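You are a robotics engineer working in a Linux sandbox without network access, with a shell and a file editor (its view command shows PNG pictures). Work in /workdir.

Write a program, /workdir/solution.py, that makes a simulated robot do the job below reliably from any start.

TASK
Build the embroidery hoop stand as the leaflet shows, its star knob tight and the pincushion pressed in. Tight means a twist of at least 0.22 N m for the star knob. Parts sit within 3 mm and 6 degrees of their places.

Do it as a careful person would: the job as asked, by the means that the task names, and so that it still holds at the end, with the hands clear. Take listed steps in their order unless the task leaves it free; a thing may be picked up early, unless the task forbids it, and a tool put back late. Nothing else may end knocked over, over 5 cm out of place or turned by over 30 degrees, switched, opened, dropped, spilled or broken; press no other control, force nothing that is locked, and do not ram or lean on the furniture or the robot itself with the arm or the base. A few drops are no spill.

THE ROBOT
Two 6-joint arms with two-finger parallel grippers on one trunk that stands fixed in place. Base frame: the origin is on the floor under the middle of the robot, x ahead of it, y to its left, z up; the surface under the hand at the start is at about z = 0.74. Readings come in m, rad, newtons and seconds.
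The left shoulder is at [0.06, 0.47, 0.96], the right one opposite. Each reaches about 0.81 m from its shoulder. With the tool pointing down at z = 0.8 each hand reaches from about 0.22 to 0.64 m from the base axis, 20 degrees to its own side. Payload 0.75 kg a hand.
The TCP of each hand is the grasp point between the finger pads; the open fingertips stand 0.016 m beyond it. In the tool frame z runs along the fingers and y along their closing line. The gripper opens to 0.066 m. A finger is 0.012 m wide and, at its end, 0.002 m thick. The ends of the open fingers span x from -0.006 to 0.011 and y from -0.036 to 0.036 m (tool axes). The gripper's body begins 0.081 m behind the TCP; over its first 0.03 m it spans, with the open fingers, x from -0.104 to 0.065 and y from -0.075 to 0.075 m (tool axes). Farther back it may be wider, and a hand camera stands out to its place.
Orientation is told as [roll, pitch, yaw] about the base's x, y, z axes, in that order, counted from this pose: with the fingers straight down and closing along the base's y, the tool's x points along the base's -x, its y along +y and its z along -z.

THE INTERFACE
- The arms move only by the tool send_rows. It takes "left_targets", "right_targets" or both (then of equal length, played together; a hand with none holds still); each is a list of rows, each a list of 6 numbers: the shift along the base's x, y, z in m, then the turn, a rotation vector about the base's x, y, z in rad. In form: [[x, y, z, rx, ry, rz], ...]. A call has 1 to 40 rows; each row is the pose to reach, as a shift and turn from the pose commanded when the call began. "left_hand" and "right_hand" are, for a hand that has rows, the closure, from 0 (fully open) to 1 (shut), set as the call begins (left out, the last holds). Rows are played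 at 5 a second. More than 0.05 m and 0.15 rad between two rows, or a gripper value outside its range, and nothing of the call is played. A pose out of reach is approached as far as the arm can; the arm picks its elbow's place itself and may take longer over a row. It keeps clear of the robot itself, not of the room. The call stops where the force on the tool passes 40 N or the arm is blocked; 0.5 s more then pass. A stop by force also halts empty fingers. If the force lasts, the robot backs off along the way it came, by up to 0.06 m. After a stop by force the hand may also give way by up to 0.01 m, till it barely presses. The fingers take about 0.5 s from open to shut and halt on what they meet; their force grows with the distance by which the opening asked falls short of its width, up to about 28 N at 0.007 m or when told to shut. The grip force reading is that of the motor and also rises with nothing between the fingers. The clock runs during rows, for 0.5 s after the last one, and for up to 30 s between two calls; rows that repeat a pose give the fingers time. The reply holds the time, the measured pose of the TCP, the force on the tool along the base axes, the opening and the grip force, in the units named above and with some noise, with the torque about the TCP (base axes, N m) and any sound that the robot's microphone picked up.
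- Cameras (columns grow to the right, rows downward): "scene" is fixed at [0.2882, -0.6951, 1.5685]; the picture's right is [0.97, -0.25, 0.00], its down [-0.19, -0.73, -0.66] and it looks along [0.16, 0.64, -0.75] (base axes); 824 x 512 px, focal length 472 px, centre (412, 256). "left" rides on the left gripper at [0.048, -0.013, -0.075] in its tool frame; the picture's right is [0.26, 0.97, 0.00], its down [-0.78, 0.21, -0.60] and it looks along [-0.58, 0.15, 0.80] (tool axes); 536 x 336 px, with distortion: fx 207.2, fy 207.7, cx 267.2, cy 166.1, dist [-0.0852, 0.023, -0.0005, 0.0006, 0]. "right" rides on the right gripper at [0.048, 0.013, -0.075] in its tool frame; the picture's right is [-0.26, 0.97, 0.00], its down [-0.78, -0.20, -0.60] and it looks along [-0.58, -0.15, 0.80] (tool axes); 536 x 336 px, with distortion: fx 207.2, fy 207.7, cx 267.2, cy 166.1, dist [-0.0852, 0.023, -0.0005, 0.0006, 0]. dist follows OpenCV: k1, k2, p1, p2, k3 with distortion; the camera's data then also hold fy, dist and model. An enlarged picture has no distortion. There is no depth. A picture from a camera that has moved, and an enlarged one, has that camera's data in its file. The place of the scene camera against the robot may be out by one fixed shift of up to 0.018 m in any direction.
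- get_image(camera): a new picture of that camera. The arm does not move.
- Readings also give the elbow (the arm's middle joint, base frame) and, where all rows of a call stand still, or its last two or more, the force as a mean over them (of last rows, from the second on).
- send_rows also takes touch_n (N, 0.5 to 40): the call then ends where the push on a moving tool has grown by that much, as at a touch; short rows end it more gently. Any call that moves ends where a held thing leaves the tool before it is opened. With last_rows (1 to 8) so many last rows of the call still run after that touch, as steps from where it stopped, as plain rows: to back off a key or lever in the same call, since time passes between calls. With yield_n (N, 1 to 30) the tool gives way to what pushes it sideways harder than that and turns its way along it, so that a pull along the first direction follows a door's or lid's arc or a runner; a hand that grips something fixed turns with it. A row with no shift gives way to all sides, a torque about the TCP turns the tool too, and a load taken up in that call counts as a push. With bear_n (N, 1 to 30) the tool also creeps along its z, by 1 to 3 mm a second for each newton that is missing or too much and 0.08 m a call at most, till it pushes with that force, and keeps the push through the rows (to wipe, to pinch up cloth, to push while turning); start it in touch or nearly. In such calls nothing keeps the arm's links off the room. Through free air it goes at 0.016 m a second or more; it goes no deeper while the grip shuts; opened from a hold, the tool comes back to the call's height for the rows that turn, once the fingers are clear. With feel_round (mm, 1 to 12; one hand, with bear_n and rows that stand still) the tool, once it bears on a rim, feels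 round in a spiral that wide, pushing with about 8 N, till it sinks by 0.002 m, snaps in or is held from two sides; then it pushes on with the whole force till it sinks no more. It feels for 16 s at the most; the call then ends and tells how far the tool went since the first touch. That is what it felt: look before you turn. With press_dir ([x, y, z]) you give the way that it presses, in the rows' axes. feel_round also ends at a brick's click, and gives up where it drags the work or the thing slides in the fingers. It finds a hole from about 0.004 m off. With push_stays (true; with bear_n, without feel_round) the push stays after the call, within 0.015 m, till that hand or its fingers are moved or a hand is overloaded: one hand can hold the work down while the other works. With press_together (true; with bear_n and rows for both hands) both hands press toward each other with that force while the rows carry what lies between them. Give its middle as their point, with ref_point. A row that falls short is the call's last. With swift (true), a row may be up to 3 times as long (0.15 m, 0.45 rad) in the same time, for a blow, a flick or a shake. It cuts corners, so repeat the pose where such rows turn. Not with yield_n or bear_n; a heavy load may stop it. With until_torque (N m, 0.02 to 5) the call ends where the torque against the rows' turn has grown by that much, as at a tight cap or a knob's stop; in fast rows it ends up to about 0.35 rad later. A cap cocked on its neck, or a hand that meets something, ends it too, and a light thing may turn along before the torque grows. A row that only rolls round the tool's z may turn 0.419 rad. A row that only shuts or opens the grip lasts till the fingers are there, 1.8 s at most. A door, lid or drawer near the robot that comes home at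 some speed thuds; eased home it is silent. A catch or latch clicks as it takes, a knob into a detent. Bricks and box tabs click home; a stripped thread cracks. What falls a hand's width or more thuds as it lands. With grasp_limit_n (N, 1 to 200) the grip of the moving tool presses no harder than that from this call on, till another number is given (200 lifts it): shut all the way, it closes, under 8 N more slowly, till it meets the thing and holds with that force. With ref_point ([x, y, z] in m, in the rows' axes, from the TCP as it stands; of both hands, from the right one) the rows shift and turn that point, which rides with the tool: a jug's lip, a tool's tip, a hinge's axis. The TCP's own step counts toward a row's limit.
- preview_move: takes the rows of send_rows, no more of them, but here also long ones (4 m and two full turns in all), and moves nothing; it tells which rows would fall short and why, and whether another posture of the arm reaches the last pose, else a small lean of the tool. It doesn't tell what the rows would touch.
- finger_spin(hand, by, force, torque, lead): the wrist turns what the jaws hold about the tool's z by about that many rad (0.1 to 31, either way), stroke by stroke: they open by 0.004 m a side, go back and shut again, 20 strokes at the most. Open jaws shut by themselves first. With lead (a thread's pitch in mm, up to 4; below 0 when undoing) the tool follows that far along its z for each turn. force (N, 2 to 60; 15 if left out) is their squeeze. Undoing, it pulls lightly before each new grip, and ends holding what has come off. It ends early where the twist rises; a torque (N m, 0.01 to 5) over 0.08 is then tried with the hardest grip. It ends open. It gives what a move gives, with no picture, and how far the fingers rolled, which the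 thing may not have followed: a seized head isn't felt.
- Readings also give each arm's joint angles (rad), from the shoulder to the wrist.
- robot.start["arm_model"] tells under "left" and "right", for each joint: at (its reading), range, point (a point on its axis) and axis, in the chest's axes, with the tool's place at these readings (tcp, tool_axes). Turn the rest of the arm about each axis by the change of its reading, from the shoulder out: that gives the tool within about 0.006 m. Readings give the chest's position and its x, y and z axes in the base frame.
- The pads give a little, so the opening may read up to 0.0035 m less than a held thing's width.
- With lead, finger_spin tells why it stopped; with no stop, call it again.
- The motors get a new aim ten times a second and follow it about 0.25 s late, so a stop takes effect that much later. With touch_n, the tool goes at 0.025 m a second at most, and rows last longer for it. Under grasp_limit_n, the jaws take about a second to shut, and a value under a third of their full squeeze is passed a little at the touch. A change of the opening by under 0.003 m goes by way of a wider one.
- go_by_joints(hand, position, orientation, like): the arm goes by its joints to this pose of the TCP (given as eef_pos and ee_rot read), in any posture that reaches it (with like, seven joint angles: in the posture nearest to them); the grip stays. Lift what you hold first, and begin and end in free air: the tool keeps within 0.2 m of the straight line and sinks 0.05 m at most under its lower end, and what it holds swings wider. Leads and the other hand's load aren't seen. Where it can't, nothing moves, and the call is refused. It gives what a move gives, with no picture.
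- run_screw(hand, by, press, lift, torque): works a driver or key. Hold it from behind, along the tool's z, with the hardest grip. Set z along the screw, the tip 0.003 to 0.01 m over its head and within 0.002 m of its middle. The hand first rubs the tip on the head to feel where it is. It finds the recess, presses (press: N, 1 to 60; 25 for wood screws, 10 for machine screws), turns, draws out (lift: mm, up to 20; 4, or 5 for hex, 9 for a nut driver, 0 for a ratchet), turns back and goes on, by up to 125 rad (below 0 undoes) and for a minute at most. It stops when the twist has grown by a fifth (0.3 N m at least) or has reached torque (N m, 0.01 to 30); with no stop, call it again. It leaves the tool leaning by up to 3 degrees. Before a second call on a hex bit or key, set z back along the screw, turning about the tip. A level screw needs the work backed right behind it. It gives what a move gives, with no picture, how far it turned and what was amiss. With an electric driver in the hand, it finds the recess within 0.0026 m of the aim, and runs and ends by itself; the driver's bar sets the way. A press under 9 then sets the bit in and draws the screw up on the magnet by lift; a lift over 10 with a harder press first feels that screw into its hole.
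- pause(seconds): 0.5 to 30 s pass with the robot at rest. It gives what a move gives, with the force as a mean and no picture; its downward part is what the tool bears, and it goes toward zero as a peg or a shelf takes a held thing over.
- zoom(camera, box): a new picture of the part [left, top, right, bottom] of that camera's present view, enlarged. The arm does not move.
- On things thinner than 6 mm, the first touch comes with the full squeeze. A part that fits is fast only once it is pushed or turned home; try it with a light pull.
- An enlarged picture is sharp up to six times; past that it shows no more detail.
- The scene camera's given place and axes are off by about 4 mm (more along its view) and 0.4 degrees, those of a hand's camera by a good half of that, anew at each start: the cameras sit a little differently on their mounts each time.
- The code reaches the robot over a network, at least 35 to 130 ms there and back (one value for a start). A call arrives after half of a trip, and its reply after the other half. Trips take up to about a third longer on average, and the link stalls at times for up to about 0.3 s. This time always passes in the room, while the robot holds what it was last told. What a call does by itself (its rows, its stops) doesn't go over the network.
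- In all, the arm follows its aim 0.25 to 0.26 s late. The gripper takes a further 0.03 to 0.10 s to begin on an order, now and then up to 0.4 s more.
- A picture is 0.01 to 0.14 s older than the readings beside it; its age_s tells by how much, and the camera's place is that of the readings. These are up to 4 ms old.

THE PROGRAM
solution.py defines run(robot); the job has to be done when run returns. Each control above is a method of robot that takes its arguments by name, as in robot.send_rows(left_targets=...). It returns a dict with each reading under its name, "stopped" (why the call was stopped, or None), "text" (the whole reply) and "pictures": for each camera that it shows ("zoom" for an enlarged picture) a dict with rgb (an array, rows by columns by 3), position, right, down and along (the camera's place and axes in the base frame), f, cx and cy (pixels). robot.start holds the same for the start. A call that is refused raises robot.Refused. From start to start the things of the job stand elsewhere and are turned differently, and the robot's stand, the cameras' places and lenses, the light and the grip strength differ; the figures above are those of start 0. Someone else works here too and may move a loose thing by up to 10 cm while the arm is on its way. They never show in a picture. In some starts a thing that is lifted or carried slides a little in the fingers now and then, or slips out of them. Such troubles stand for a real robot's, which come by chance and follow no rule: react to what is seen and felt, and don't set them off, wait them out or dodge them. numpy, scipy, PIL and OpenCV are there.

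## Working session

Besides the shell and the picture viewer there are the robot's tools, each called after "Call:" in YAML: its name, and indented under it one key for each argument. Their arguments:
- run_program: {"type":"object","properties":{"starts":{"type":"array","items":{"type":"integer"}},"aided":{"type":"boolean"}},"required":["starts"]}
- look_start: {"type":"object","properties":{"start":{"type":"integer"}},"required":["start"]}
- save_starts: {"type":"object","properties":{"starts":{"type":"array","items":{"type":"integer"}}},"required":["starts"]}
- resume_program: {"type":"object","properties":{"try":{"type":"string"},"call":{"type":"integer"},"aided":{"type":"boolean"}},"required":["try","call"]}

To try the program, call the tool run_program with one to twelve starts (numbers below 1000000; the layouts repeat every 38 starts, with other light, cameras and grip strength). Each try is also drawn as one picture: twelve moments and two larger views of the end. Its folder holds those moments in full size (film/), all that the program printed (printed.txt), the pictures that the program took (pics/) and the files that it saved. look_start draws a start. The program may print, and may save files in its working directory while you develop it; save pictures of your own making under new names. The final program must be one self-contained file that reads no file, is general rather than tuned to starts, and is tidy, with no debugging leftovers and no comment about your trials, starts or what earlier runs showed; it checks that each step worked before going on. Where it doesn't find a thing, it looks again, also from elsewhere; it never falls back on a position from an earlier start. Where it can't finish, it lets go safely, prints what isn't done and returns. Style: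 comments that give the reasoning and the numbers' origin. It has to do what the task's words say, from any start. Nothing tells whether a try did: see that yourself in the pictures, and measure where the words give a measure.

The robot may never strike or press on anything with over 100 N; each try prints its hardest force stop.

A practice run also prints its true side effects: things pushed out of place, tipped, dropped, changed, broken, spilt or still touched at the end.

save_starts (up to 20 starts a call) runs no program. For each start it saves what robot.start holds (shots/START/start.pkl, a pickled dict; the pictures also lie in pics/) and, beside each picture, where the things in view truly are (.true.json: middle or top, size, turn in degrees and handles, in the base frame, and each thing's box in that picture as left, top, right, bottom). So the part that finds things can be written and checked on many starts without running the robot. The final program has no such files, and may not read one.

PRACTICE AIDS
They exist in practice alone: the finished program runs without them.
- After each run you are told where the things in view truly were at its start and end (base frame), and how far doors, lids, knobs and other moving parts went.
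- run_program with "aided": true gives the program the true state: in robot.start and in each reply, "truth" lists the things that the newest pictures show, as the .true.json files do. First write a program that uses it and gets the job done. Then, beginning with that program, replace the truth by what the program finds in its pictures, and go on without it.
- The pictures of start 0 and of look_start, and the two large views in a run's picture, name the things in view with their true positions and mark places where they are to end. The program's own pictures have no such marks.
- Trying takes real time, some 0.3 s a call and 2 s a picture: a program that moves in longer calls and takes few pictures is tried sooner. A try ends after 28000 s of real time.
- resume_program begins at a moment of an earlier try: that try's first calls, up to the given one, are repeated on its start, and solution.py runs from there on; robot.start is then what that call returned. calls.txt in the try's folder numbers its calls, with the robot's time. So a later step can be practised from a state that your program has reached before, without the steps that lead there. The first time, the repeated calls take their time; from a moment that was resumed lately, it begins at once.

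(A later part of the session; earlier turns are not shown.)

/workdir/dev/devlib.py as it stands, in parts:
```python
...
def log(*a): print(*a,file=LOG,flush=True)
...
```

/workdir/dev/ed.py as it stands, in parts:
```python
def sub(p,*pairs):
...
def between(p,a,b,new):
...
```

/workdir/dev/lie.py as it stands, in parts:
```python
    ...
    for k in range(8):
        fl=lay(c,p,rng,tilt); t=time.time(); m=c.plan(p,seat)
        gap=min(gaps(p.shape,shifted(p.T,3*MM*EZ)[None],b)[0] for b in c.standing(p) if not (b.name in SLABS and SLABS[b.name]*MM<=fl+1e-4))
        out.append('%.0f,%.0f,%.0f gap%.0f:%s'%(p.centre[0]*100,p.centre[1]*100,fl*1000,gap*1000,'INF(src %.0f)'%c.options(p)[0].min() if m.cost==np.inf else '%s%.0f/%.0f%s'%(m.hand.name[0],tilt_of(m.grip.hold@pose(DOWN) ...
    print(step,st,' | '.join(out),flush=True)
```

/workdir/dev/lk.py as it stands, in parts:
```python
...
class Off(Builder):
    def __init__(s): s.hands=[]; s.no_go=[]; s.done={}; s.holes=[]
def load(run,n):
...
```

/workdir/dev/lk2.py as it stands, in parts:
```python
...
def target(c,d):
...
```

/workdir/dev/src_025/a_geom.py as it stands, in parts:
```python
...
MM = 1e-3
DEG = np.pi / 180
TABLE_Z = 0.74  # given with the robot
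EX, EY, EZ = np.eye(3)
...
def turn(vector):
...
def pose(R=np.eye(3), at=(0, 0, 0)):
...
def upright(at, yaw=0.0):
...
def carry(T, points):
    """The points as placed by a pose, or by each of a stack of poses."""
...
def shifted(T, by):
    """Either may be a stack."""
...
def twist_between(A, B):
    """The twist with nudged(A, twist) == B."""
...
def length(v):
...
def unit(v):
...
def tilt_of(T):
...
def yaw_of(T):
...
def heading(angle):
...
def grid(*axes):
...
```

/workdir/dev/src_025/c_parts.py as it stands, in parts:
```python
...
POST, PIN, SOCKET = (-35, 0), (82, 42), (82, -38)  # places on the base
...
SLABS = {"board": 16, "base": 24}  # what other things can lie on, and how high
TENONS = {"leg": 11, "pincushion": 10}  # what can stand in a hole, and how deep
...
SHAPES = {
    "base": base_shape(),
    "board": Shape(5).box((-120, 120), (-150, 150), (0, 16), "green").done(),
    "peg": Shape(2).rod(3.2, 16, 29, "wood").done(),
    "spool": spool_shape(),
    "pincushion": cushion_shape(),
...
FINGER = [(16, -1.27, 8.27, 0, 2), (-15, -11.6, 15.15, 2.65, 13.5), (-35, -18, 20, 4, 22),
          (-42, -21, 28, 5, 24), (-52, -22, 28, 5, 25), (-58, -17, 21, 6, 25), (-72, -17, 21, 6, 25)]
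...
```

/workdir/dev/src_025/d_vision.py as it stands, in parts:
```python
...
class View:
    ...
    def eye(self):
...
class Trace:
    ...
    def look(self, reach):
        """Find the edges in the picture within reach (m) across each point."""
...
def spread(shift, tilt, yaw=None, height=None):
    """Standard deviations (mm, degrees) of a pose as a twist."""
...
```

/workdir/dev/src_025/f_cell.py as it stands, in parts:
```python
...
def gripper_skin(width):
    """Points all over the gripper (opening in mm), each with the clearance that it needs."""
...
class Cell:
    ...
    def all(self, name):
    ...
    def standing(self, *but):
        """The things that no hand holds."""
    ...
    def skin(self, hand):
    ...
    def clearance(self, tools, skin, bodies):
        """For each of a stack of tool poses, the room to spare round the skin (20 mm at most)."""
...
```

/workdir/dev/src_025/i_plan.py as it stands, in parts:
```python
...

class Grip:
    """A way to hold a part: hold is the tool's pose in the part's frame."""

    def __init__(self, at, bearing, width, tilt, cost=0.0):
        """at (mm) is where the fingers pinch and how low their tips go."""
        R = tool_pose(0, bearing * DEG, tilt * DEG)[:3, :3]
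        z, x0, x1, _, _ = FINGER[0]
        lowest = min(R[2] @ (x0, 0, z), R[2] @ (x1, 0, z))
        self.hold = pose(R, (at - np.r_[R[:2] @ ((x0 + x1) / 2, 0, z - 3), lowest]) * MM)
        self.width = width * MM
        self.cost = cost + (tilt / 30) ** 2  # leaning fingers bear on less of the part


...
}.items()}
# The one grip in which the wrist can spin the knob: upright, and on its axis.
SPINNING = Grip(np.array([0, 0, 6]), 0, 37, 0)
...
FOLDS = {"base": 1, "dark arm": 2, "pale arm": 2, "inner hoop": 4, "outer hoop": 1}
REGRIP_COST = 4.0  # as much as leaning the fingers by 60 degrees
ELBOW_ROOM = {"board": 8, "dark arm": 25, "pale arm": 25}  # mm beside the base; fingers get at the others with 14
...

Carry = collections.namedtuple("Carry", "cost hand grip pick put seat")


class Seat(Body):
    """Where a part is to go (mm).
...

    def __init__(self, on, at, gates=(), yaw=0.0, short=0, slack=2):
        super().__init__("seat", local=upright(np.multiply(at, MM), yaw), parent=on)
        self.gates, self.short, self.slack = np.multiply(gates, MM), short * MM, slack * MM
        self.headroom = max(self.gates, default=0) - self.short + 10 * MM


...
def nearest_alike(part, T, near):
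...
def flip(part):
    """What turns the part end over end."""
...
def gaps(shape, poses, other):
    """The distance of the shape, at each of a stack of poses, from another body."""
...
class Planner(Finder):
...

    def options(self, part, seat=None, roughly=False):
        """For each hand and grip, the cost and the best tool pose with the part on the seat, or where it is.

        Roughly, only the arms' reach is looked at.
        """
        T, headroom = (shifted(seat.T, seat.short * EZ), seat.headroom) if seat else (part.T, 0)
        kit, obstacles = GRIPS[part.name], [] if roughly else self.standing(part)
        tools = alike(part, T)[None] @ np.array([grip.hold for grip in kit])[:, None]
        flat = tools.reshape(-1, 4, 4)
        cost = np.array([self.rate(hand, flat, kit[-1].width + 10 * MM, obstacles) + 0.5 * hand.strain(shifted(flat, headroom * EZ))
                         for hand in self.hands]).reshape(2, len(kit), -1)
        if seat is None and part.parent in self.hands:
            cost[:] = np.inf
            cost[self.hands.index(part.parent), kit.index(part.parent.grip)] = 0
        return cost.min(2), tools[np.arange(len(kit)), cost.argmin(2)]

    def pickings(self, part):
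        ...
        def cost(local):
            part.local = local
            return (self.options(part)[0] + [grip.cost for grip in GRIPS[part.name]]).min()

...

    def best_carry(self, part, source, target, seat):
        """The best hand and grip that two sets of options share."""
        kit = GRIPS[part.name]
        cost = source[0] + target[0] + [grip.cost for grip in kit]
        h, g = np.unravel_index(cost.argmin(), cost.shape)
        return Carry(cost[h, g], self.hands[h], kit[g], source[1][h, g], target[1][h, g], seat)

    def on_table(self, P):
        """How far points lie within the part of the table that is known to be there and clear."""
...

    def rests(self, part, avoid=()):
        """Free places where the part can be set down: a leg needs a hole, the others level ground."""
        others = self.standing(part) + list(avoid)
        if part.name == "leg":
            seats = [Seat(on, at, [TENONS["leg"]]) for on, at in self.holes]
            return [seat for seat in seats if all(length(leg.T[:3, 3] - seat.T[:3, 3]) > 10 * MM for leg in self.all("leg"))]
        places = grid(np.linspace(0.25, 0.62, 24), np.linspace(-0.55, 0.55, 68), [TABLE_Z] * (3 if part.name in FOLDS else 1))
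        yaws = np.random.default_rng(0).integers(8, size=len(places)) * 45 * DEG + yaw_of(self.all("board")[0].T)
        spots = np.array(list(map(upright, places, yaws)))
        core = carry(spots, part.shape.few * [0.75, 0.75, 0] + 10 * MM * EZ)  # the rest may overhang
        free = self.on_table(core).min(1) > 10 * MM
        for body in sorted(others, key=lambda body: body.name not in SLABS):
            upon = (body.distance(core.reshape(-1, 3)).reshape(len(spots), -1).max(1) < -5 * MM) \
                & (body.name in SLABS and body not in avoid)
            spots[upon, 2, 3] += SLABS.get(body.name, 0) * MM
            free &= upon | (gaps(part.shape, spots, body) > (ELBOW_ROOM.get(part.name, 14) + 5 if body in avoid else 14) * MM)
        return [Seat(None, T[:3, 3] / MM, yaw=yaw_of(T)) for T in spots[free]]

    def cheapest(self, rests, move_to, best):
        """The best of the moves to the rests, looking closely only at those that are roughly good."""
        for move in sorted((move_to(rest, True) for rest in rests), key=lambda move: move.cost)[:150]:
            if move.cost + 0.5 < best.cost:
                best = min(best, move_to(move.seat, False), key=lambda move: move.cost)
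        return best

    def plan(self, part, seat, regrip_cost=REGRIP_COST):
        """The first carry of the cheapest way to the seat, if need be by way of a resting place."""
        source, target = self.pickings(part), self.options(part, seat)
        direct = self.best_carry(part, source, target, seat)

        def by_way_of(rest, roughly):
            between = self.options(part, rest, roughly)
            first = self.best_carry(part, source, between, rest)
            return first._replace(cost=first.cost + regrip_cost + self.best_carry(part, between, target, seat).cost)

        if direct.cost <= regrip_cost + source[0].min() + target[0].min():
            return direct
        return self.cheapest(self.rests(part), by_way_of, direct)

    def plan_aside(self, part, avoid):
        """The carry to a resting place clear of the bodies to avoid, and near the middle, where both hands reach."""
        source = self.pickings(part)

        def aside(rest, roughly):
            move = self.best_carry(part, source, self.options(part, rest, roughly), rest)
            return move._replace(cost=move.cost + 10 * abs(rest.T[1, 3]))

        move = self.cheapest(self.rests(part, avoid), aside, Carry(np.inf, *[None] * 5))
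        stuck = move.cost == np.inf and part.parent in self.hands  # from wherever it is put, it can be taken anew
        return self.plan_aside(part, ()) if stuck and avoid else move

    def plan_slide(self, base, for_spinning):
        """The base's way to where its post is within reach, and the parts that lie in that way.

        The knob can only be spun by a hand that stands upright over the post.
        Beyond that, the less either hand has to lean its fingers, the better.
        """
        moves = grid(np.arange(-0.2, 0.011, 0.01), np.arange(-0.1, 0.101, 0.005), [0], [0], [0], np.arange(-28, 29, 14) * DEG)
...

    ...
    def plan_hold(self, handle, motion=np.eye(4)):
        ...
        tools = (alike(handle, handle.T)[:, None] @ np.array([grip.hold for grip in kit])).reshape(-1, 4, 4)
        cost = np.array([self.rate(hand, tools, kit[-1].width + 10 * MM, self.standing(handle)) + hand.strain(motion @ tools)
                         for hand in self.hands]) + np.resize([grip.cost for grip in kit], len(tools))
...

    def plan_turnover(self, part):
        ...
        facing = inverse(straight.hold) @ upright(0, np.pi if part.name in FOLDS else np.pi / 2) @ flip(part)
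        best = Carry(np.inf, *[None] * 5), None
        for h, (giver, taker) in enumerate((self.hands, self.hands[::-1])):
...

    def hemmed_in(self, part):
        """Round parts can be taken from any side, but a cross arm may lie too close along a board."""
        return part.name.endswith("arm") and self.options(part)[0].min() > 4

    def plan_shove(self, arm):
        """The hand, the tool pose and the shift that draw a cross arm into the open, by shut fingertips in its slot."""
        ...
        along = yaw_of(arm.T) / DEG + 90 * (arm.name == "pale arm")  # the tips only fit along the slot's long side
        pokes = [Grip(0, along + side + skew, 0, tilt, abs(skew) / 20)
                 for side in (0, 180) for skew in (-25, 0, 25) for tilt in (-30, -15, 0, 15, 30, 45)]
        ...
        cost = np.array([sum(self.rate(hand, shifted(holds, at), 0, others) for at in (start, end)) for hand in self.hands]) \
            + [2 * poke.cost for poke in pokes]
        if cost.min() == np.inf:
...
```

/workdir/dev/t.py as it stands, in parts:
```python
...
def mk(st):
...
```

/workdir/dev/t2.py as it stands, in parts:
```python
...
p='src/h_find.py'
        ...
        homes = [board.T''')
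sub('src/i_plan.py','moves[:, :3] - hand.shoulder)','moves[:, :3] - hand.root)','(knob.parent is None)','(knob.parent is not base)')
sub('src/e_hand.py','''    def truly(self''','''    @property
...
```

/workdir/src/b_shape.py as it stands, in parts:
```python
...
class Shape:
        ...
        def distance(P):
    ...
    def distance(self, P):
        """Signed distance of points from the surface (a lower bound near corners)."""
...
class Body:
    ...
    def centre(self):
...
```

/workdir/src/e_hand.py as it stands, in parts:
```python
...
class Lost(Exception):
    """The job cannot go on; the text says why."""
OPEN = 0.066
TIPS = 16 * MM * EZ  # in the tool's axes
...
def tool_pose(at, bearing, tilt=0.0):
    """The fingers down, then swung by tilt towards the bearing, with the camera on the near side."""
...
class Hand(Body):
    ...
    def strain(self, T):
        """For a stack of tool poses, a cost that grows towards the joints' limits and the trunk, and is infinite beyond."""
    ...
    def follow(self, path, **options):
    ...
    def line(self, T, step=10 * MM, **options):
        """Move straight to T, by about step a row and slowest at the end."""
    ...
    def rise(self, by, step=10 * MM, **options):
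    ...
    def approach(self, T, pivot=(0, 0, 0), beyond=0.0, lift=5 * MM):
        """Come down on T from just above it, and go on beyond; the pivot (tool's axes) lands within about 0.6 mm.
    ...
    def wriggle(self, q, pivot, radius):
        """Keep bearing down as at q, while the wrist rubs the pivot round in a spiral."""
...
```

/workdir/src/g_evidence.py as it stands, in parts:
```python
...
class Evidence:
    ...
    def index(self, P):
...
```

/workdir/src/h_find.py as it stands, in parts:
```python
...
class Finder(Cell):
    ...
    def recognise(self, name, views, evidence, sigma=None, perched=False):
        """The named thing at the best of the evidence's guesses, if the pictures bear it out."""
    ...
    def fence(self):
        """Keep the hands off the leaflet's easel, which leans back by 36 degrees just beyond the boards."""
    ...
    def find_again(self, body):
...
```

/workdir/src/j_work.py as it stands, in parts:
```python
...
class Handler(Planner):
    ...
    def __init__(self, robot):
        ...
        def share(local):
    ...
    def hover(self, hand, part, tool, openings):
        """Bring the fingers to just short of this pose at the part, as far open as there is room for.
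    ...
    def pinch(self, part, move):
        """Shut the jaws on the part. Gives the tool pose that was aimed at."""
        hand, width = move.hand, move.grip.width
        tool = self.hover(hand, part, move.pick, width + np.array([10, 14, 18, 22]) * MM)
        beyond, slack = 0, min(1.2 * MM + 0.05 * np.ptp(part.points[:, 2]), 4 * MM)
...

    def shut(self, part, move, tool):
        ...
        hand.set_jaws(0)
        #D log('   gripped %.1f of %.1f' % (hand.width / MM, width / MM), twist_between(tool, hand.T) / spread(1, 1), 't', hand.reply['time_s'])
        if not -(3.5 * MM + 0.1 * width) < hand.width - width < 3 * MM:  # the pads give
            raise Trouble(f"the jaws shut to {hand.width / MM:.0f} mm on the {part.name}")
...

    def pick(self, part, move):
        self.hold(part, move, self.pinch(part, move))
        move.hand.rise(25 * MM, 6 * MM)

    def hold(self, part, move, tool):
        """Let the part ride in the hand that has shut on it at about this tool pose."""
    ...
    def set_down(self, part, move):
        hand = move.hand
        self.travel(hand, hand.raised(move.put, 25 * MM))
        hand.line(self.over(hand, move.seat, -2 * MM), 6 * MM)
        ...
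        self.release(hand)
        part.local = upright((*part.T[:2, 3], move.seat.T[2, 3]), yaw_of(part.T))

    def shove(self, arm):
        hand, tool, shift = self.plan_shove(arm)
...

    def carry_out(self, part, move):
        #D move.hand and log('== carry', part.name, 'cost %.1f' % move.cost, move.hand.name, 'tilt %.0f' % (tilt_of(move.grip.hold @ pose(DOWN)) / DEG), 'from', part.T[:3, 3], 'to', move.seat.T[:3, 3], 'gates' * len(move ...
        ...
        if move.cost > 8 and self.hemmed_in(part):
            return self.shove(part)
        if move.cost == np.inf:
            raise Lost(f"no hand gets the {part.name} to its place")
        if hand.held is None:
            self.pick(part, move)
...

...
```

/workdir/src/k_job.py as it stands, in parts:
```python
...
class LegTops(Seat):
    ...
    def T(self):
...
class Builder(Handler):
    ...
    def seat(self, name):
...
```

```bash
cd /workdir/dev; cat > /tmp/e.py <<'E'
from ed import *
between('src/i_plan.py','    def __init__(self, at, bearing, width, tilt, cost=0.0):','# The one grip in which','''    def __init__(self, at, bearing, width, tilt, cost=0.0, skew=0):
        """at (mm) is where the fingers pinch and how low their tips go; skew turns the jaws against the part."""
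        R = tool_pose(0, bearing * DEG, tilt * DEG)[:3, :3] @ turn(EZ * skew * DEG)
        z, x0, x1, _, _ = FINGER[0]
        lowest = min(R[2] @ (x0, 0, z), R[2] @ (x1, 0, z))
        self.hold = pose(R, (at - np.r_[R[:2] @ ((x0 + x1) / 2, 0, z - 3), lowest]) * MM)
        self.width = width * MM
        self.widest = (width + 12 * abs(np.sin(skew * DEG))) / np.cos(skew * DEG) * MM  # the pads are 12 mm wide
        self.cost = cost + (tilt / 30) ** 2  # leaning fingers bear on less of the part


def grips(name, sites, tilts, skews=(0,)):
    """The grips at sites (place, bearing, width, cost) in which the open gripper clears the part itself."""
    found = [Grip(np.array(at), bearing, width, tilt, cost, skew)
             for at, bearing, width, cost in sites for tilt in tilts for skew in skews]
    return [grip for grip in found
            if SHAPES[name].distance(carry(grip.hold, gripper_skin(round(grip.width / MM) + 10)[:, :3])).min() > 0]


@functools.lru_cache(None)
def rough_grips(name):
    """Grips from all round, and askew: good enough to carry a part, though not to fit it."""
    sites = [((0, 0, z), 0, 14, 0) for z in range(12, 75, 12)] if name == "leg" else SITES[name]
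    kit = grips(name, sites, range(-150, 151, 15), (0, -25, 25))
    for grip in kit:
        grip.cost = (grip.widest - grip.width) / (3 * MM) + length(carry(grip.hold, TIPS) - SHAPES[name].centre) / (20 * MM)
    return kit


def rim_sites(radius, angles, height, width):
    return [(radius * heading(a * DEG) + height * EZ, a + side, width, 0) for a in angles for side in (90, -90)]


# Beside the notch, where an arm is whole; farther out or less deep only if need be.
ARM_SITES = [((x, 0, z), bearing, 32, (x > 30) + (z > 2)) for x in (28, 42) for z in (2, 7) for bearing in (0, 180)]
SITES = {
    "base": [((*POST, 30), a, 18 if a % 180 else 12, 0) for a in range(0, 360, 90)],
    "spool": [((0, 0, 18), 0, 25.5, 0)],
    "pincushion": [((0, 0, 16), 0, 39.5, 0)],
    "column": [((0, 0, 16), 0, 41.6, 0)],
    "dark arm": ARM_SITES,
    "pale arm": ARM_SITES,
    "washer": [((0, 0, 1.2), 0, 27.2, 0)],
    "knob": [((0, 0, 6.5), 0, 37, 0)],
    "leg": [((0, 0, 45), 0, 14, 0)],
    "inner hoop": rim_sites(72.5, (25, 45, 65), 5, 7),
    "outer hoop": rim_sites(79.9, range(-60, 241, 15), 6, 6.2),
}
GRIPS = {name: grips(name, sites, range(-40, 41, 10) if "hoop" in name else (*range(-80, 81, 10), -55, -45, 45, 55))
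         for name, sites in SITES.items()}
''')
sub('src/i_plan.py','''Carry = collections''','''Options = collections.namedtuple("Options", "kit cost tools")  # cost and tool pose for each hand and each grip of the kit
Carry = collections''',
'''short=0, slack=2):
        super().__init__("seat", local=upright(np.multiply(at, MM), yaw), parent=on)''','''short=0, slack=2, attitude=np.eye(4)):
        super().__init__("seat", local=upright(np.multiply(at, MM), yaw) @ attitude, parent=on)''',
'seat=None, roughly=False):','seat=None, roughly=False, kit=None):','kit, obstacles = GRIPS[part.name], []','kit, obstacles = kit or GRIPS[part.name], []',
'''            cost[self.hands.index(part.parent), kit.index(part.parent.grip)] = 0
        return cost.min(2), tools[np.arange(len(kit)), cost.argmin(2)]
''','''            cost[self.hands.index(part.parent), [grip is part.parent.grip for grip in kit]] = 0
        return Options(kit, cost.min(2), tools[np.arange(len(kit)), cost.argmin(2)])
''','(self.options(part)[0] + [grip','(self.options(part).cost + [grip',
'''    def best_carry(self, part, source, target, seat):
        """The best hand and grip that two sets of options share."""
        kit = GRIPS[part.name]
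        cost = source[0] + target[0] + [grip.cost for grip in kit]
        h, g = np.unravel_index(cost.argmin(), cost.shape)
        return Carry(cost[h, g], self.hands[h], kit[g], source[1][h, g], target[1][h, g], seat)
''','''    def best_carry(self, source, target, seat):
        """The best hand and grip that two sets of options share."""
        cost = source.cost + target.cost + [grip.cost for grip in source.kit]
        h, g = np.unravel_index(cost.argmin(), cost.shape)
        return Carry(cost[h, g], self.hands[h], source.kit[g], source.tools[h, g], target.tools[h, g], seat)
''','direct = self.best_carry(part, ','direct = self.best_carry(','first = self.best_carry(part, ','first = self.best_carry(','self.best_carry(part, between','self.best_carry(between','move = self.best_carry(part, ','move = self.best_carry(',
'source[0].min() + target[0].min()','source.cost.min() + target.cost.min()',
'''        kit = GRIPS[part.name]
        inverted, straight = Seat(part, 0), min(kit, key=lambda grip: grip.cost)
        inverted.local = flip(part)
        costs, picks = self.options(part, inverted)
''','''        kit, costs, picks = self.options(part, Seat(part, 0, attitude=flip(part)))
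        straight = min(kit, key=lambda grip: grip.cost)
''','self.options(part)[0].min() > 4','self.options(part).cost.min() > 4',
'aside, Carry(np.inf, *[None] * 5))','aside)','def cheapest(self, rests, move_to, best):','def cheapest(self, rests, move_to, best=NO_CARRY):','best = Carry(np.inf, *[None] * 5), None','best = NO_CARRY, None',
'''"cost hand grip pick put seat")
''','''"cost hand grip pick put seat")
NO_CARRY = Carry(np.inf, *[None] * 5)
''',
'''    def plan_slide(self''','''    def plan_rescue(self, part, seat):
        """The carry that takes a part in any way at all, and lays it down where it can be taken to the seat."""
        source = self.options(part, kit=[part.parent.grip] if part.parent in self.hands else rough_grips(part.name))
        few = (source.cost + [grip.cost for grip in source.kit]).min(0).argsort()[:6]
        source = self.options(part, kit=[source.kit[g] for g in few])
        onward = [grip.cost for grip in GRIPS[part.name]] + (self.options(part, seat).cost.clip(0, 20) if seat else np.zeros(1))

        def laid(rest, roughly):
            move = self.best_carry(source, self.options(part, rest, roughly, source.kit), rest)
            return move._replace(cost=move.cost + (self.options(part, rest, roughly).cost + onward).min())

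        tilts = [90] if part.name in ROLLERS else [0] if "hoop" in part.name else [0, 180]
        return self.cheapest([rest for tilt in tilts for rest in self.rests(part, self.all("base"), tilt * DEG)], laid)

    def plan_slide(self''',
'''REGRIP_COST = 4.0''','''ROLLERS = ("spool", "pincushion", "column", "leg")  # these come to rest on their sides
REGRIP_COST = 4.0''')
between('src/i_plan.py','    def rests(self','    def cheapest','''    def rests(self, part, avoid=(), tilt=0.0):
        """Free places where the part can be set down: an upright leg needs a hole, the others level ground."""
        others = self.standing(part) + list(avoid)
        if part.name == "leg" and not tilt:
            seats = [Seat(on, at, [TENONS["leg"]]) for on, at in self.holes]
            return [seat for seat in seats if all(length(leg.T[:3, 3] - seat.T[:3, 3]) > 10 * MM for leg in self.all("leg"))]
        R = turn(EX * tilt)
        attitude = pose(R, (0, -R[1, 2] * part.shape.centre[2], -(part.shape.points @ R[2]).min()))
        places = grid(np.linspace(0.25, 0.62, 24), np.linspace(-0.55, 0.55, 68), [TABLE_Z] * (3 if part.name in FOLDS else 1))
        yaws = np.random.default_rng(0).integers(8, size=len(places)) * 45 * DEG + yaw_of(self.all("board")[0].T)
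        spots = np.array(list(map(upright, places, yaws)))
        core = carry(spots, carry(attitude, part.shape.few) * [0.75, 0.75, 0] + 10 * MM * EZ)  # the rest may overhang
        free = self.on_table(core).min(1) > (30 if tilt else 10) * MM
        for body in sorted(others, key=lambda body: body.name not in SLABS):
            upon = (body.distance(core.reshape(-1, 3)).reshape(len(spots), -1).max(1) < -5 * MM) \\
                & (body.name in SLABS and body not in avoid)
            spots[upon, 2, 3] += SLABS.get(body.name, 0) * MM
            room = ELBOW_ROOM.get(part.name, 14) + 5 if body in avoid else 14
            free &= upon | (gaps(part.shape, spots @ attitude, body) > room * MM)
        return [Seat(None, T[:3, 3] / MM, yaw=yaw_of(T), attitude=attitude) for T in spots[free]]

''')
sub('src/j_work.py','''if not -(3.5 * MM + 0.1 * width) < hand.width - width < 3 * MM:''','''if not 0.9 * move.grip.width - 3.5 * MM < hand.width < move.grip.widest + 3 * MM:''',
'''        hand, width = move.hand, move.grip.width
        self.fumbles.append''','''        hand = move.hand
        self.fumbles.append''',
'''        part.local = upright((*part.T[:2, 3], move.seat.T[2, 3]), yaw_of(part.T))
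''','''        rest = nearest_alike(part, move.seat.T, part.T)
        part.local = shifted(rest, (part.T - rest)[:3, 3] * [1, 1, 0])
''')
sub('dev/lie.py','''m=c.plan(p,seat)
''','''m=c.plan(p,seat); r=m.cost==np.inf and c.plan_rescue(p,seat); T0=p.local; note=''
        if r and r.cost<np.inf: p.local=r.seat.T; note='RESCUE %.0f skew %.0f then %.0f %.0fs'%(r.cost,(r.grip.widest-r.grip.width)/MM,c.plan(p,seat).cost,time.time()-t); p.local=T0
''',"'INF(src %.0f)'%c.options(p)[0].min() if","(note or 'INF(src %.0f)'%c.options(p,kit=rough_grips(p.name)).cost.min()) if")
E
PYTHONPATH=. python /tmp/e.py; export OMP_NUM_THREADS=1; (python lie.py first_leg 90 0 1 2 3 4 5 & python lie.py third_leg 90 6 7 8 9 10 11; wait) 2>&1 | tr '|' '\n' | grep "INF\|RESC\|rror\|line"
```

```text
  File "/workdir/dev/lie.py", line 20, in <module>
  File "/workdir/dev/lie.py", line 6, in staged
  File "/workdir/src/k_job.py", line 260, in build
  File "/workdir/src/k_job.py", line 236, in advance
  File "/workdir/src/k_job.py", line 232, in fetch_base
  File "/workdir/src/k_job.py", line 197, in drag
  File "/workdir/src/j_work.py", line 75, in pinch
  File "/workdir/dev/dry.py", line 40, in shut
  File "/workdir/src/j_work.py", line 84, in shut
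NameError: name 'width' is not defined
  File "/workdir/dev/lie.py", line 20, in <module>
  File "/workdir/dev/lie.py", line 6, in staged
  File "/workdir/src/k_job.py", line 260, in build
  File "/workdir/src/k_job.py", line 236, in advance
  File "/workdir/src/k_job.py", line 231, in fetch_base
  File "/workdir/dev/dry.py", line 50, in carry_out
  File "/workdir/src/j_work.py", line 331, in carry_out
  File "/workdir/src/j_work.py", line 90, in pick
  File "/workdir/src/j_work.py", line 75, in pinch
  File "/workdir/dev/dry.py", line 40, in shut
  File "/workdir/src/j_work.py", line 84, in shut
NameError: name 'width' is not defined
```

```bash
cd /workdir/dev; sed -i "s|% (hand.width / MM, width / MM), twist|% (hand.width / MM, move.grip.width / MM), twist|" ../src/j_work.py; export OMP_NUM_THREADS=1; time (python lie.py first_leg 90 0 1 2 3 4 5 & python lie.py third_leg 90 6 7 8 9 10 11; wait) 2>&1 | tr '|' '\n' | grep "INF\|RESC\|rror\|line"
```

```text
 57,-3,0 gap4:INF(src inf) 
 48,12,24 gap8:RESCUE 4 skew 0 then 1 4s 
 60,7,0 gap34:INF(src inf)
first leg 0 58,-20,16 gap6:RESCUE 4 skew 0 then 3 3s 
 39,12,24 gap9:RESCUE 3 skew 0 then 1 4s 
 45,0,24 gap14:INF(src inf) 
 39,-12,24 gap2:RESCUE 5 skew 7 then 1 5s 
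third leg 8 54,-9,16 gap1:RESCUE 5 skew 0 then 1 2s 
 55,-4,16 gap2:RESCUE 6 skew 0 then 1 4s 
first leg 2 54,-9,0 gap9:RESCUE 7 skew 7 then 2 2s 
 41,-0,24 gap19:INF(src inf) 
 48,-41,16 gap4:RESCUE 6 skew 0 then 2 2s 
 43,-8,24 gap4:RESCUE 4 skew 0 then 2 4s 
 38,-2,24 gap6:INF(src inf) 
 58,-24,16 gap12:RESCUE 4 skew 0 then 2 3s 
 49,2,0 gap1:RESCUE 14 skew 7 then 2 4s
 59,3,0 gap56:RESCUE 6 skew 7 then 1 4s 
 38,-2,24 gap19:RESCUE 6 skew 7 then 1 5s 
 58,2,0 gap54:RESCUE 5 skew 0 then 1 3s 
 56,1,0 gap31:RESCUE 6 skew 7 then 1 3s 
 49,2,24 gap12:RESCUE 9 skew 7 then 1 3s 
 32,27,0 gap3:INF(src inf) 
 50,-2,24 gap19:RESCUE 5 skew 0 then 1 3s 
 45,-1,24 gap6:RESCUE 3 skew 0 then 1 3s
 48,-32,16 gap2:RESCUE 4 skew 0 then 2 2s 
 43,-35,16 gap0:RESCUE 3 skew 0 then 1 2s 
 45,-9,0 gap10:RESCUE 4 skew 0 then 1 2s 
third leg 11 46,18,24 gap19:RESCUE 4 skew 0 then 1 3s 
 63,6,0 gap46:INF(src inf) 
real	1m48.443s
user	3m16.014s
sys	0m5.664s
```

```bash
cd /workdir/dev; python lk.py 025 39:15 49:13; cat > lk4.py <<'E'
"""Plan for the part found in a saved look."""
from t import *
import lk,lk2
def scene(s,n,run='025'):
    o,views,d=lk.load(f'{run}_start{s}',n); b=o.recognise(d['name'],views,lk2.ev(o,views,d),perched=True)
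    c=mk(s%38); c.things=o.things+[b]; c.base=c.all('base')[0]; c.legs=c.all('leg'); c.fence(); return c,b
if __name__=='__main__':
  for a in sys.argv[1:]:
    c,b=scene(*map(int,a.split(':')))
    print(a,b.centre*1000,b.T[:3,2],[(o.name,round(gaps(b.shape,b.T[None],o)[0]/MM,1)) for o in c.standing(b) if gaps(b.shape,b.T[None],o)[0]<.04],'plain',c.options(b).cost.min(),'rough',c.options(b,kit=rough_grips(b.name)).cost.min(),'reach',c.options(b,None,True,rough_grips(b.name)).cost.min())
E
sed -i 's/s.holes=\[\]/s.holes=[]; s.base=None/' lk.py; python lk4.py 39:15 49:13 52:10
```

```text
39:15 [ 492.81 -171.1   746.6 ] [ 0.87  0.5  -0.01] [('board', np.float64(14.1)), ('base', np.float64(0.1)), ('pincushion', np.float64(24.1)), ('spool', np.float64(24.6))] plain inf rough inf reach 0.008160712598117958
49:13 [600.46 -32.03 763.28] [ 0.07 -1.    0.01] [('board', np.float64(0.6))] plain inf rough 1.5613676376586438 reach 0.2538814646366816
52:10 [426.89 101.26 821.08] [ 0.98  0.17 -0.  ] [('base', np.float64(21.1)), ('pincushion', np.float64(38.2)), ('leg', np.float64(1.8)), ('washer', np.float64(19.6)), ('dark arm', np.float64(0.1)), ('column', np.float64(21.0)), ('pale arm', np.float64(-0.1)), ('knob', np.float64(17.9))] plain inf rough 0.3339997948776373 reach 0.00013739603120894954
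```

View /workdir/pics/a.png

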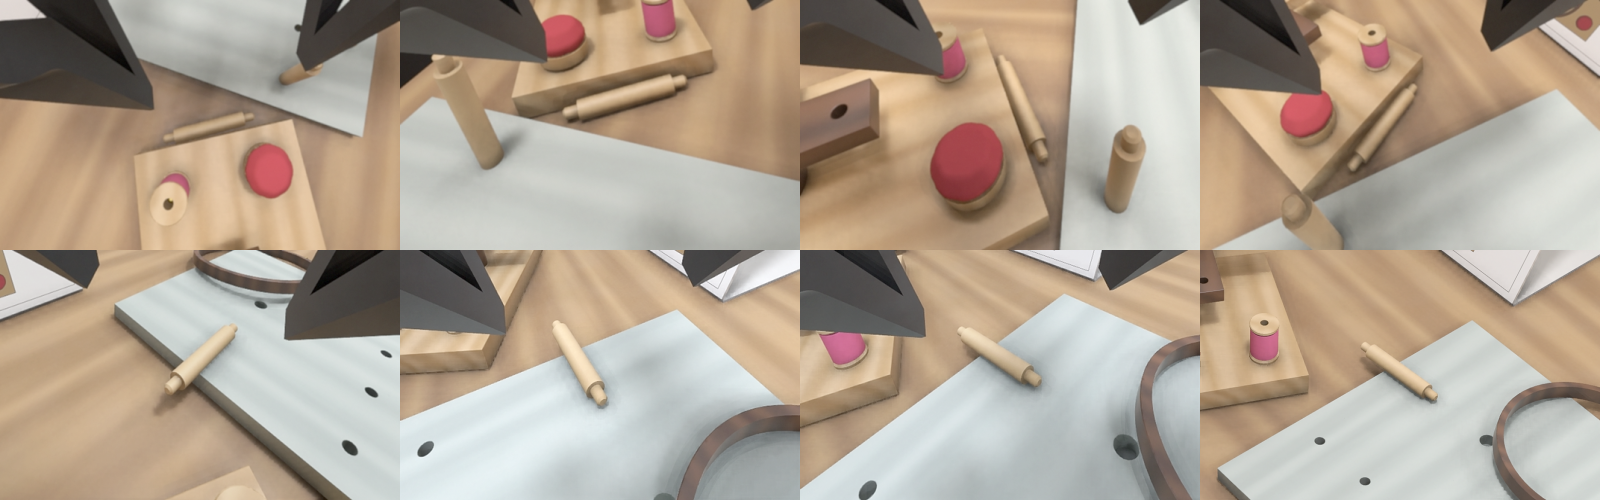

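```bash
cd /workdir/dev; cat > /tmp/e.py <<'E'
from ed import *
sub('src/i_plan.py','''    def plan_slide(self''','''    def plan_roll(self, part):
        """The carry that draws a lying part off what it has rolled against, with the fingertips astride it."""
        r, others = GRIPS[part.name][0].width / MM / 2, self.standing(part)
        kit = [Grip(np.array([-0.8 * r * k, 0, share * part.shape.high[2] / MM]), 0, 1.2 * r - SPARE / MM, k * tilt)
               for share in (0.2, 0.45, 0.7) for k in (1, -1) for tilt in range(60, 121, 15)]
        source = self.options(part, kit=kit)
        goals = [Seat(None, shift, attitude=part.T) for shift in grid(*[range(-40, 41, 10)] * 2, [0]) if length(shift) > 15]
        ways = shifted(part.T, np.linspace(2 * MM * EZ, [(goal.T - part.T)[:3, 3] + 2 * MM * EZ for goal in goals], 4))
        room = np.min([gaps(part.shape, stage, body) for stage in ways[1:] for body in others]
                      + [self.on_table(carry(ways[-1], part.shape.few)).min(1) - 10 * MM], 0)

        def rolled(goal, roughly):
            move = self.best_carry(source, self.options(part, goal, roughly, kit), goal)
            return move._replace(cost=move.cost + self.options(part, goal, roughly, rough_grips(part.name)[::5]).cost.min())

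        return self.cheapest(itertools.compress(goals, room > -MM), rolled)

    def plan_slide(self''',
'flat, kit[-1].width + 10 * MM, obstacles','flat, kit[-1].width + SPARE, obstacles','tools, kit[-1].width + 10 * MM, self','tools, kit[-1].width + SPARE, self',
'''class Grip:
''','''SPARE = 10 * MM  # the least by which the jaws are open wider than what they go for


class Grip:
''','gripper_skin(round(grip.width / MM) + 10)','gripper_skin(round((grip.width + SPARE) / MM))',
'''self.cost = cost + (tilt / 30) ** 2  # leaning fingers bear on less of the part''','self.cost = cost',
'''bearing, width, tilt, cost, skew)
''','''bearing, width, tilt, cost + (tilt / 30) ** 2, skew)  # leaning fingers bear on less
''','0, tilt, abs(skew) / 20)','0, tilt, abs(skew) / 10 + (tilt / 21) ** 2)','[2 * poke.cost for','[poke.cost for')
between('src/j_work.py','    def shove(self, arm):','    def carry_out(self','''    def shove(self, part, hand, tool, shift, opening=0.0):
        """Set the fingertips down in or on the part, and draw it along."""
        #D log('== shove', part.name, hand.name, shift / MM, 'call', self.robot.calls, 't', self.robot.t)
        tool = self.hover(hand, part, tool, np.array([opening]))
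        pressing = hand.approach(tool, TIPS, lift=7 * MM)
        #D log('   in slot', twist_between(tool, hand.T) / spread(1, 1))
        if (hand.T - tool)[2, 3] > 3 * MM and not opening:
            hand.wriggle(pressing, TIPS, 4 * MM)
        hand.line(shifted(tool, shift + 4 * MM * unit(shift * [1, 1, 0])), 3 * MM)  # the tips have 4 mm of play
        #D log('   shoved', twist_between(tool, hand.T) / spread(1, 1))
        hand.rise(0.04)
        part.local = shifted(part.T, shift)
        self.find_again(part)

    def rescue(self, part, seat=None):
        """Get a part that has fallen badly to where it can be taken properly."""
        move = self.plan_rescue(part, seat)
        #D log('== rescue', part.name, move.cost, move.grip and move.grip.widest / MM)
        if move.cost < np.inf:
            self.carry_out(part, move)
            return self.find_again(part)
        move = self.plan_roll(part) if part.name in ROLLERS and tilt_of(part.T) > 55 * DEG else NO_CARRY
        if move.cost == np.inf:
            raise Lost(f"no hand gets the {part.name} to its place")
        self.shove(part, move.hand, move.pick, (move.seat.T - part.T)[:3, 3] - 2 * MM * EZ, move.grip.width + SPARE)

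''')
sub('src/j_work.py','return self.shove(part)','return self.shove(part, *self.plan_shove(part))','''        if move.cost == np.inf:
            raise Lost(f"no hand gets the {part.name} to its place")
        if hand.held is None:''','''        if move.cost == np.inf:
            return self.rescue(part, seat)
        if hand.held is None:''','''        self.hold(part, move, self.pinch(part, move))
''','''        self.hold(part, move, self.pinch(part, move))
        self.draw_out(move.hand)
''','''    def pick(self, part, move):
''','''    def draw_out(self, hand):
        """What has rolled under the cross arms has to come out sideways before it is lifted."""
        part, others = hand.held, self.standing()
        roof = [body for body in others if body.name.endswith("arm") and body.parent and body.T[2, 3] > part.centre[2]]
        for shift in sorted(grid(*[np.arange(-80, 81, 10) * MM] * 2, [4 * MM]), key=length):
            sideways, up = np.linspace(4 * MM * EZ, shift, 5)[1:], shift + np.arange(0, 60, 8)[:, None] * MM * EZ
            if all(gaps(part.shape, shifted(part.T, up), body).min() > MM for body in roof):
                if not shift[:2].any():
                    return
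                if self.clearance(shifted(hand.T, sideways), self.skin(hand), others).min() > -2 * MM \\
                        and hand.strain(shifted(hand.T, sideways)).max() < np.inf:
                    return hand.follow(shifted(hand.T, sideways))

    def pick(self, part, move):
''')
sub('dev/lie.py',"""        gap=min""","""        elif r and (r:=c.plan_roll(p)).cost<np.inf: note='ROLL %.0f %s %.0fs'%(r.cost,(r.seat.T-p.T)[:3,3]/MM,time.time()-t)
        gap=min""")
open('lk4.py','a').write("""    t=time.time(); m=c.plan_roll(b); print('  roll',m.cost,m.seat and (m.seat.T-b.T)[:3,3]/MM,time.time()-t)\n""")
E
PYTHONPATH=. python /tmp/e.py; export OMP_NUM_THREADS=1; python lk4.py 39:15 49:13; time (python lie.py first_leg 90 0 1 2 3 4 5 & python lie.py third_leg 90 6 7 8 9 10 11; wait) 2>&1 | tr '|' '\n' | grep "INF\|ROLL\|rror\|line"
```

```text
39:15 [ 492.81 -171.1   746.6 ] [ 0.87  0.5  -0.01] [('board', np.float64(14.1)), ('base', np.float64(0.1)), ('pincushion', np.float64(24.1)), ('spool', np.float64(24.6))] plain inf rough inf reach 0.008160712598117958
  roll 2.5006730614394126 [ 30. -10.   0.] 0.6077067852020264
49:13 [600.46 -32.03 763.28] [ 0.07 -1.    0.01] [('board', np.float64(0.6))] plain inf rough 1.5613676376586438 reach 0.2538814646366816
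  roll 2.66353151950233 [-40. -40.   0.] 1.5791349411010742
 57,-3,0 gap4:INF(src inf) 
 60,7,0 gap34:ROLL 5 [20. 40.  0.] 5s
 45,0,24 gap14:INF(src inf) 
 41,-0,24 gap19:ROLL 1 [-10.  40.   0.] 3s 
 38,-2,24 gap6:INF(src inf) 
 32,27,0 gap3:ROLL 1 [ 0. 40.  0.] 2s 
 63,6,0 gap46:INF(src inf) 
real	1m53.353s
user	3m23.508s
sys	0m5.870s
```

```bash
cd /workdir/dev; cat > /tmp/e.py <<'E'
from ed import *
sub('src/i_plan.py','''SPARE = 10 * MM  # the least by which the jaws are open wider than what they go for


''','','cost=0.0, skew=0):','cost=0.0, skew=0, spare=10):','''        self.cost = cost
''','''        self.opening = max(self.width + spare * MM, self.widest + 0.6 * spare * MM)  # the least that gets round it
        self.cost = cost
''','''    return [grip for grip in found
            if SHAPES[name].distance(carry(grip.hold, gripper_skin(round((grip.width + SPARE) / MM))[:, :3])).min() > 0]''','''    return [grip for grip in found if grip.opening < OPEN
            and SHAPES[name].distance(carry(grip.hold, gripper_skin(round(grip.opening / MM))[:, :3])).min() > 0]''',
'flat, kit[-1].width + SPARE','flat, kit[-1].opening','tools, kit[-1].width + SPARE','tools, kit[-1].opening',
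'1.2 * r - SPARE / MM, k * tilt)','1.2 * r, k * tilt, spare=0)','rough_grips(part.name)[::5]','rough_grips(part.name, 0)[::2]',
'''    def plan_rescue(self, part, seat):
        """The carry that takes a part in any way at all, and lays it down where it can be taken to the seat."""
        source = self.options(part, kit=[part.parent.grip] if part.parent in self.hands else rough_grips(part.name))
        few = (source.cost + [grip.cost for grip in source.kit]).min(0).argsort()[:6]
        source = self.options(part, kit=[source.kit[g] for g in few])
''','''    def plan_rescue(self, part, seat, kit):
        """The carry that takes a part by any grip of the kit, and lays it down where it can be taken to the seat."""
        few = (self.options(part, kit=kit).cost + [grip.cost for grip in kit]).min(0).argsort()[:6]
        source = self.options(part, kit=[kit[g] for g in few])
        if source.cost.min() == np.inf:
            return NO_CARRY
''')
between('src/i_plan.py','def rough_grips','def rim_sites','''def rough_grips(name, skew):
    """Grips from all round, and askew: good enough to carry a part, though not to fit it."""
    sites = [((0, 0, z), 0, 14, 0) for z in range(12, 75, 12)] if name == "leg" else SITES[name]
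    kit = grips(name, sites, range(-150, 151, 15), {skew, -skew})
    for grip in kit:
        grip.cost = length(carry(grip.hold, TIPS) - SHAPES[name].centre) / (20 * MM)
    return kit


''')
sub('src/j_work.py','''        move = self.plan_rescue(part, seat)
        #D log('== rescue', part.name, move.cost, move.grip and move.grip.widest / MM)
        if move.cost < np.inf:
            self.carry_out(part, move)
            return self.find_again(part)
''','''        kits = [[part.parent.grip]] if part.parent in self.hands else (rough_grips(part.name, skew) for skew in (0, 25, 45))
        for move in (self.plan_rescue(part, seat, kit) for kit in kits if kit):
            #D log('== rescue', part.name, move.cost, move.grip and move.grip.widest / MM)
            if move.cost < np.inf:
                self.carry_out(part, move)
                return self.find_again(part)
''','move.grip.width + SPARE)','move.grip.opening)','''        hand, width = move.hand, move.grip.width
        tool = self.hover(hand, part, move.pick, width + np.array([10, 14, 18, 22]) * MM)''','''        hand = move.hand
        tool = self.hover(hand, part, move.pick, move.grip.opening + np.array([0, 4, 8, 12]) * MM)''')
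sub('dev/lie.py','c.plan_rescue(p,seat)','next((x for x in (c.plan_rescue(p,seat,rough_grips(p.name,k)) for k in (0,25,45) if rough_grips(p.name,k)) if x.cost<np.inf),NO_CARRY)','rough_grips(p.name))','rough_grips(p.name,0))',"elif r and (","elif r and p.name in ROLLERS and (")
E
PYTHONPATH=. python /tmp/e.py; sed -i 's/rough_grips(b.name)/rough_grips(b.name,0)/g' lk4.py; export OMP_NUM_THREADS=1; time ( (python lie.py first_leg 90 0 1 2 3 4 5; python lie.py spool 90 0 2 4 6 8; python lie.py knob 90 1 3 5 ) & python lie.py third_leg 90 6 7 8 9 10 11; python lie.py pincushion 90 1 3 5 7 9; python lie.py outer_hoop 0 1 3 5;  wait) 2>&1 | tr '|' '\n' | grep "INF\|ROLL\|RESC\|rror\|line\|^[a-z]"
```

```text
third leg 6 64,-32,16 gap4:r60/10 
 57,-3,0 gap4:INF(src inf) 
 48,12,24 gap8:RESCUE 4 skew 0 then 1 3s 
 60,7,0 gap34:RESCUE 4 skew 18 then 1 3s
first leg 0 58,-20,16 gap6:RESCUE 4 skew 0 then 3 3s 
 39,12,24 gap9:RESCUE 3 skew 0 then 1 4s 
third leg 7 37,16,0 gap16:l45/4 
 45,0,24 gap14:RESCUE 5 skew 18 then 2 3s 
first leg 1 37,16,16 gap82:l40/2 
 39,-12,24 gap2:RESCUE 3 skew 7 then 1 4s 
third leg 8 54,-9,16 gap1:RESCUE 5 skew 0 then 1 2s 
 55,-4,16 gap2:RESCUE 6 skew 0 then 1 4s 
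first leg 2 54,-9,0 gap9:RESCUE 4 skew 7 then 2 2s 
 41,-0,24 gap19:ROLL 1 [-10.  40.   0.] 2s 
 48,-41,16 gap4:RESCUE 6 skew 0 then 2 2s 
first leg 3 39,19,16 gap27:l40/2 
 43,-8,24 gap4:RESCUE 4 skew 0 then 2 3s 
 38,-2,24 gap6:RESCUE 6 skew 7 then 2 4s 
 58,-24,16 gap12:RESCUE 4 skew 0 then 2 3s 
 49,2,0 gap1:RESCUE 11 skew 7 then 2 4s
third leg 9 53,-15,0 gap7:r70/6 
 59,3,0 gap56:RESCUE 4 skew 7 then 1 4s 
 38,-2,24 gap19:RESCUE 4 skew 7 then 1 5s 
 58,2,0 gap54:RESCUE 5 skew 0 then 1 3s 
 56,1,0 gap31:RESCUE 4 skew 7 then 1 3s 
 49,2,24 gap12:RESCUE 6 skew 7 then 1 4s 
first leg 4 36,27,16 gap103:l45/3 
 32,27,0 gap3:ROLL 1 [ 0. 40.  0.] 1s 
 50,-2,24 gap19:RESCUE 5 skew 0 then 1 3s 
 45,-1,24 gap6:RESCUE 3 skew 0 then 1 3s
third leg 10 36,27,16 gap90:l40/3 
 48,-32,16 gap2:RESCUE 4 skew 0 then 2 2s 
 43,-35,16 gap0:RESCUE 3 skew 0 then 1 2s 
 45,-9,0 gap10:RESCUE 4 skew 0 then 1 2s 
first leg 5 46,18,16 gap31:l40/2 
third leg 11 46,18,24 gap19:RESCUE 4 skew 0 then 1 3s 
 63,6,0 gap46:INF(src inf) 
spool 0 58,-20,16 gap6:r60/7 
spool 2 37,16,0 gap4:l40/6* 
 62,6,0 gap7:RESCUE 24 skew 8 then 5 2s 
 53,-15,24 gap92:RESCUE 2 skew 8 then 1 1s 
 50,-28,16 gap3:RESCUE 2 skew 23 then 1 1s
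pincushion 1 41,-12,24 gap67:r40/2 
 58,-20,0 gap1:RESCUE 3 skew 0 then 2 3s 
spool 4 39,-24,16 gap1:r40/2 
 39,13,16 gap4:RESCUE 3 skew 0 then 1 16s 
spool 6 59,3,0 gap18:l45/3 
 58,2,0 gap12:ROLL 9 [10. 40.  0.] 1s 
 65,-3,0 gap47:INF(src inf) 
pincushion 3 53,19,16 gap9:l70/12* 
 60,7,0 gap93:RESCUE 1 skew 0 then 1 3s 
 37,16,0 gap4:RESCUE 2 skew 0 then 1 19s 
 53,16,0 gap4:RESCUE 2 skew 0 then 1 3s 
 44,-19,16 gap3:RESCUE 2 skew 10 then 1 3s
spool 8 55,-31,0 gap6:r30/5* 
 50,-2,0 gap1:INF(src inf)
pincushion 5 39,-12,24 gap9:r45/3 
 54,-9,0 gap59:RESCUE 2 skew 0 then 2 2s 
pincushion 7 46,-16,16 gap3:r70/8 
 37,-22,16 gap-0:RESCUE 2 skew 0 then 1 11s 
 58,-24,16 gap24:RESCUE 2 skew 0 then 2 2s
knob 1 41,-12,24 gap2:r70/7 
 58,-20,0 gap5:INF(src 1) 
pincushion 9 49,2,24 gap141:r30/2 
 59,6,0 gap21:RESCUE 3 skew 0 then 1 15s 
 43,-35,16 gap4:RESCUE 3 skew 0 then 1 2s 
 44,-18,16 gap2:RESCUE 2 skew 0 then 1 2s
outer hoop 1 57,-3,0 gap27:r30/2 
outer hoop 3 53,-15,16 gap3:r30/3 
knob 3 52,24,16 gap27:l30/1 
 60,7,0 gap42:INF(src 0) 
 37,16,0 gap5:INF(src inf) 
outer hoop 5 44,-25,16 gap13:r0/0 
knob 5 53,16,16 gap44:l80/10 
real	4m17.827s
user	8m10.575s
sys	0m10.838s
```

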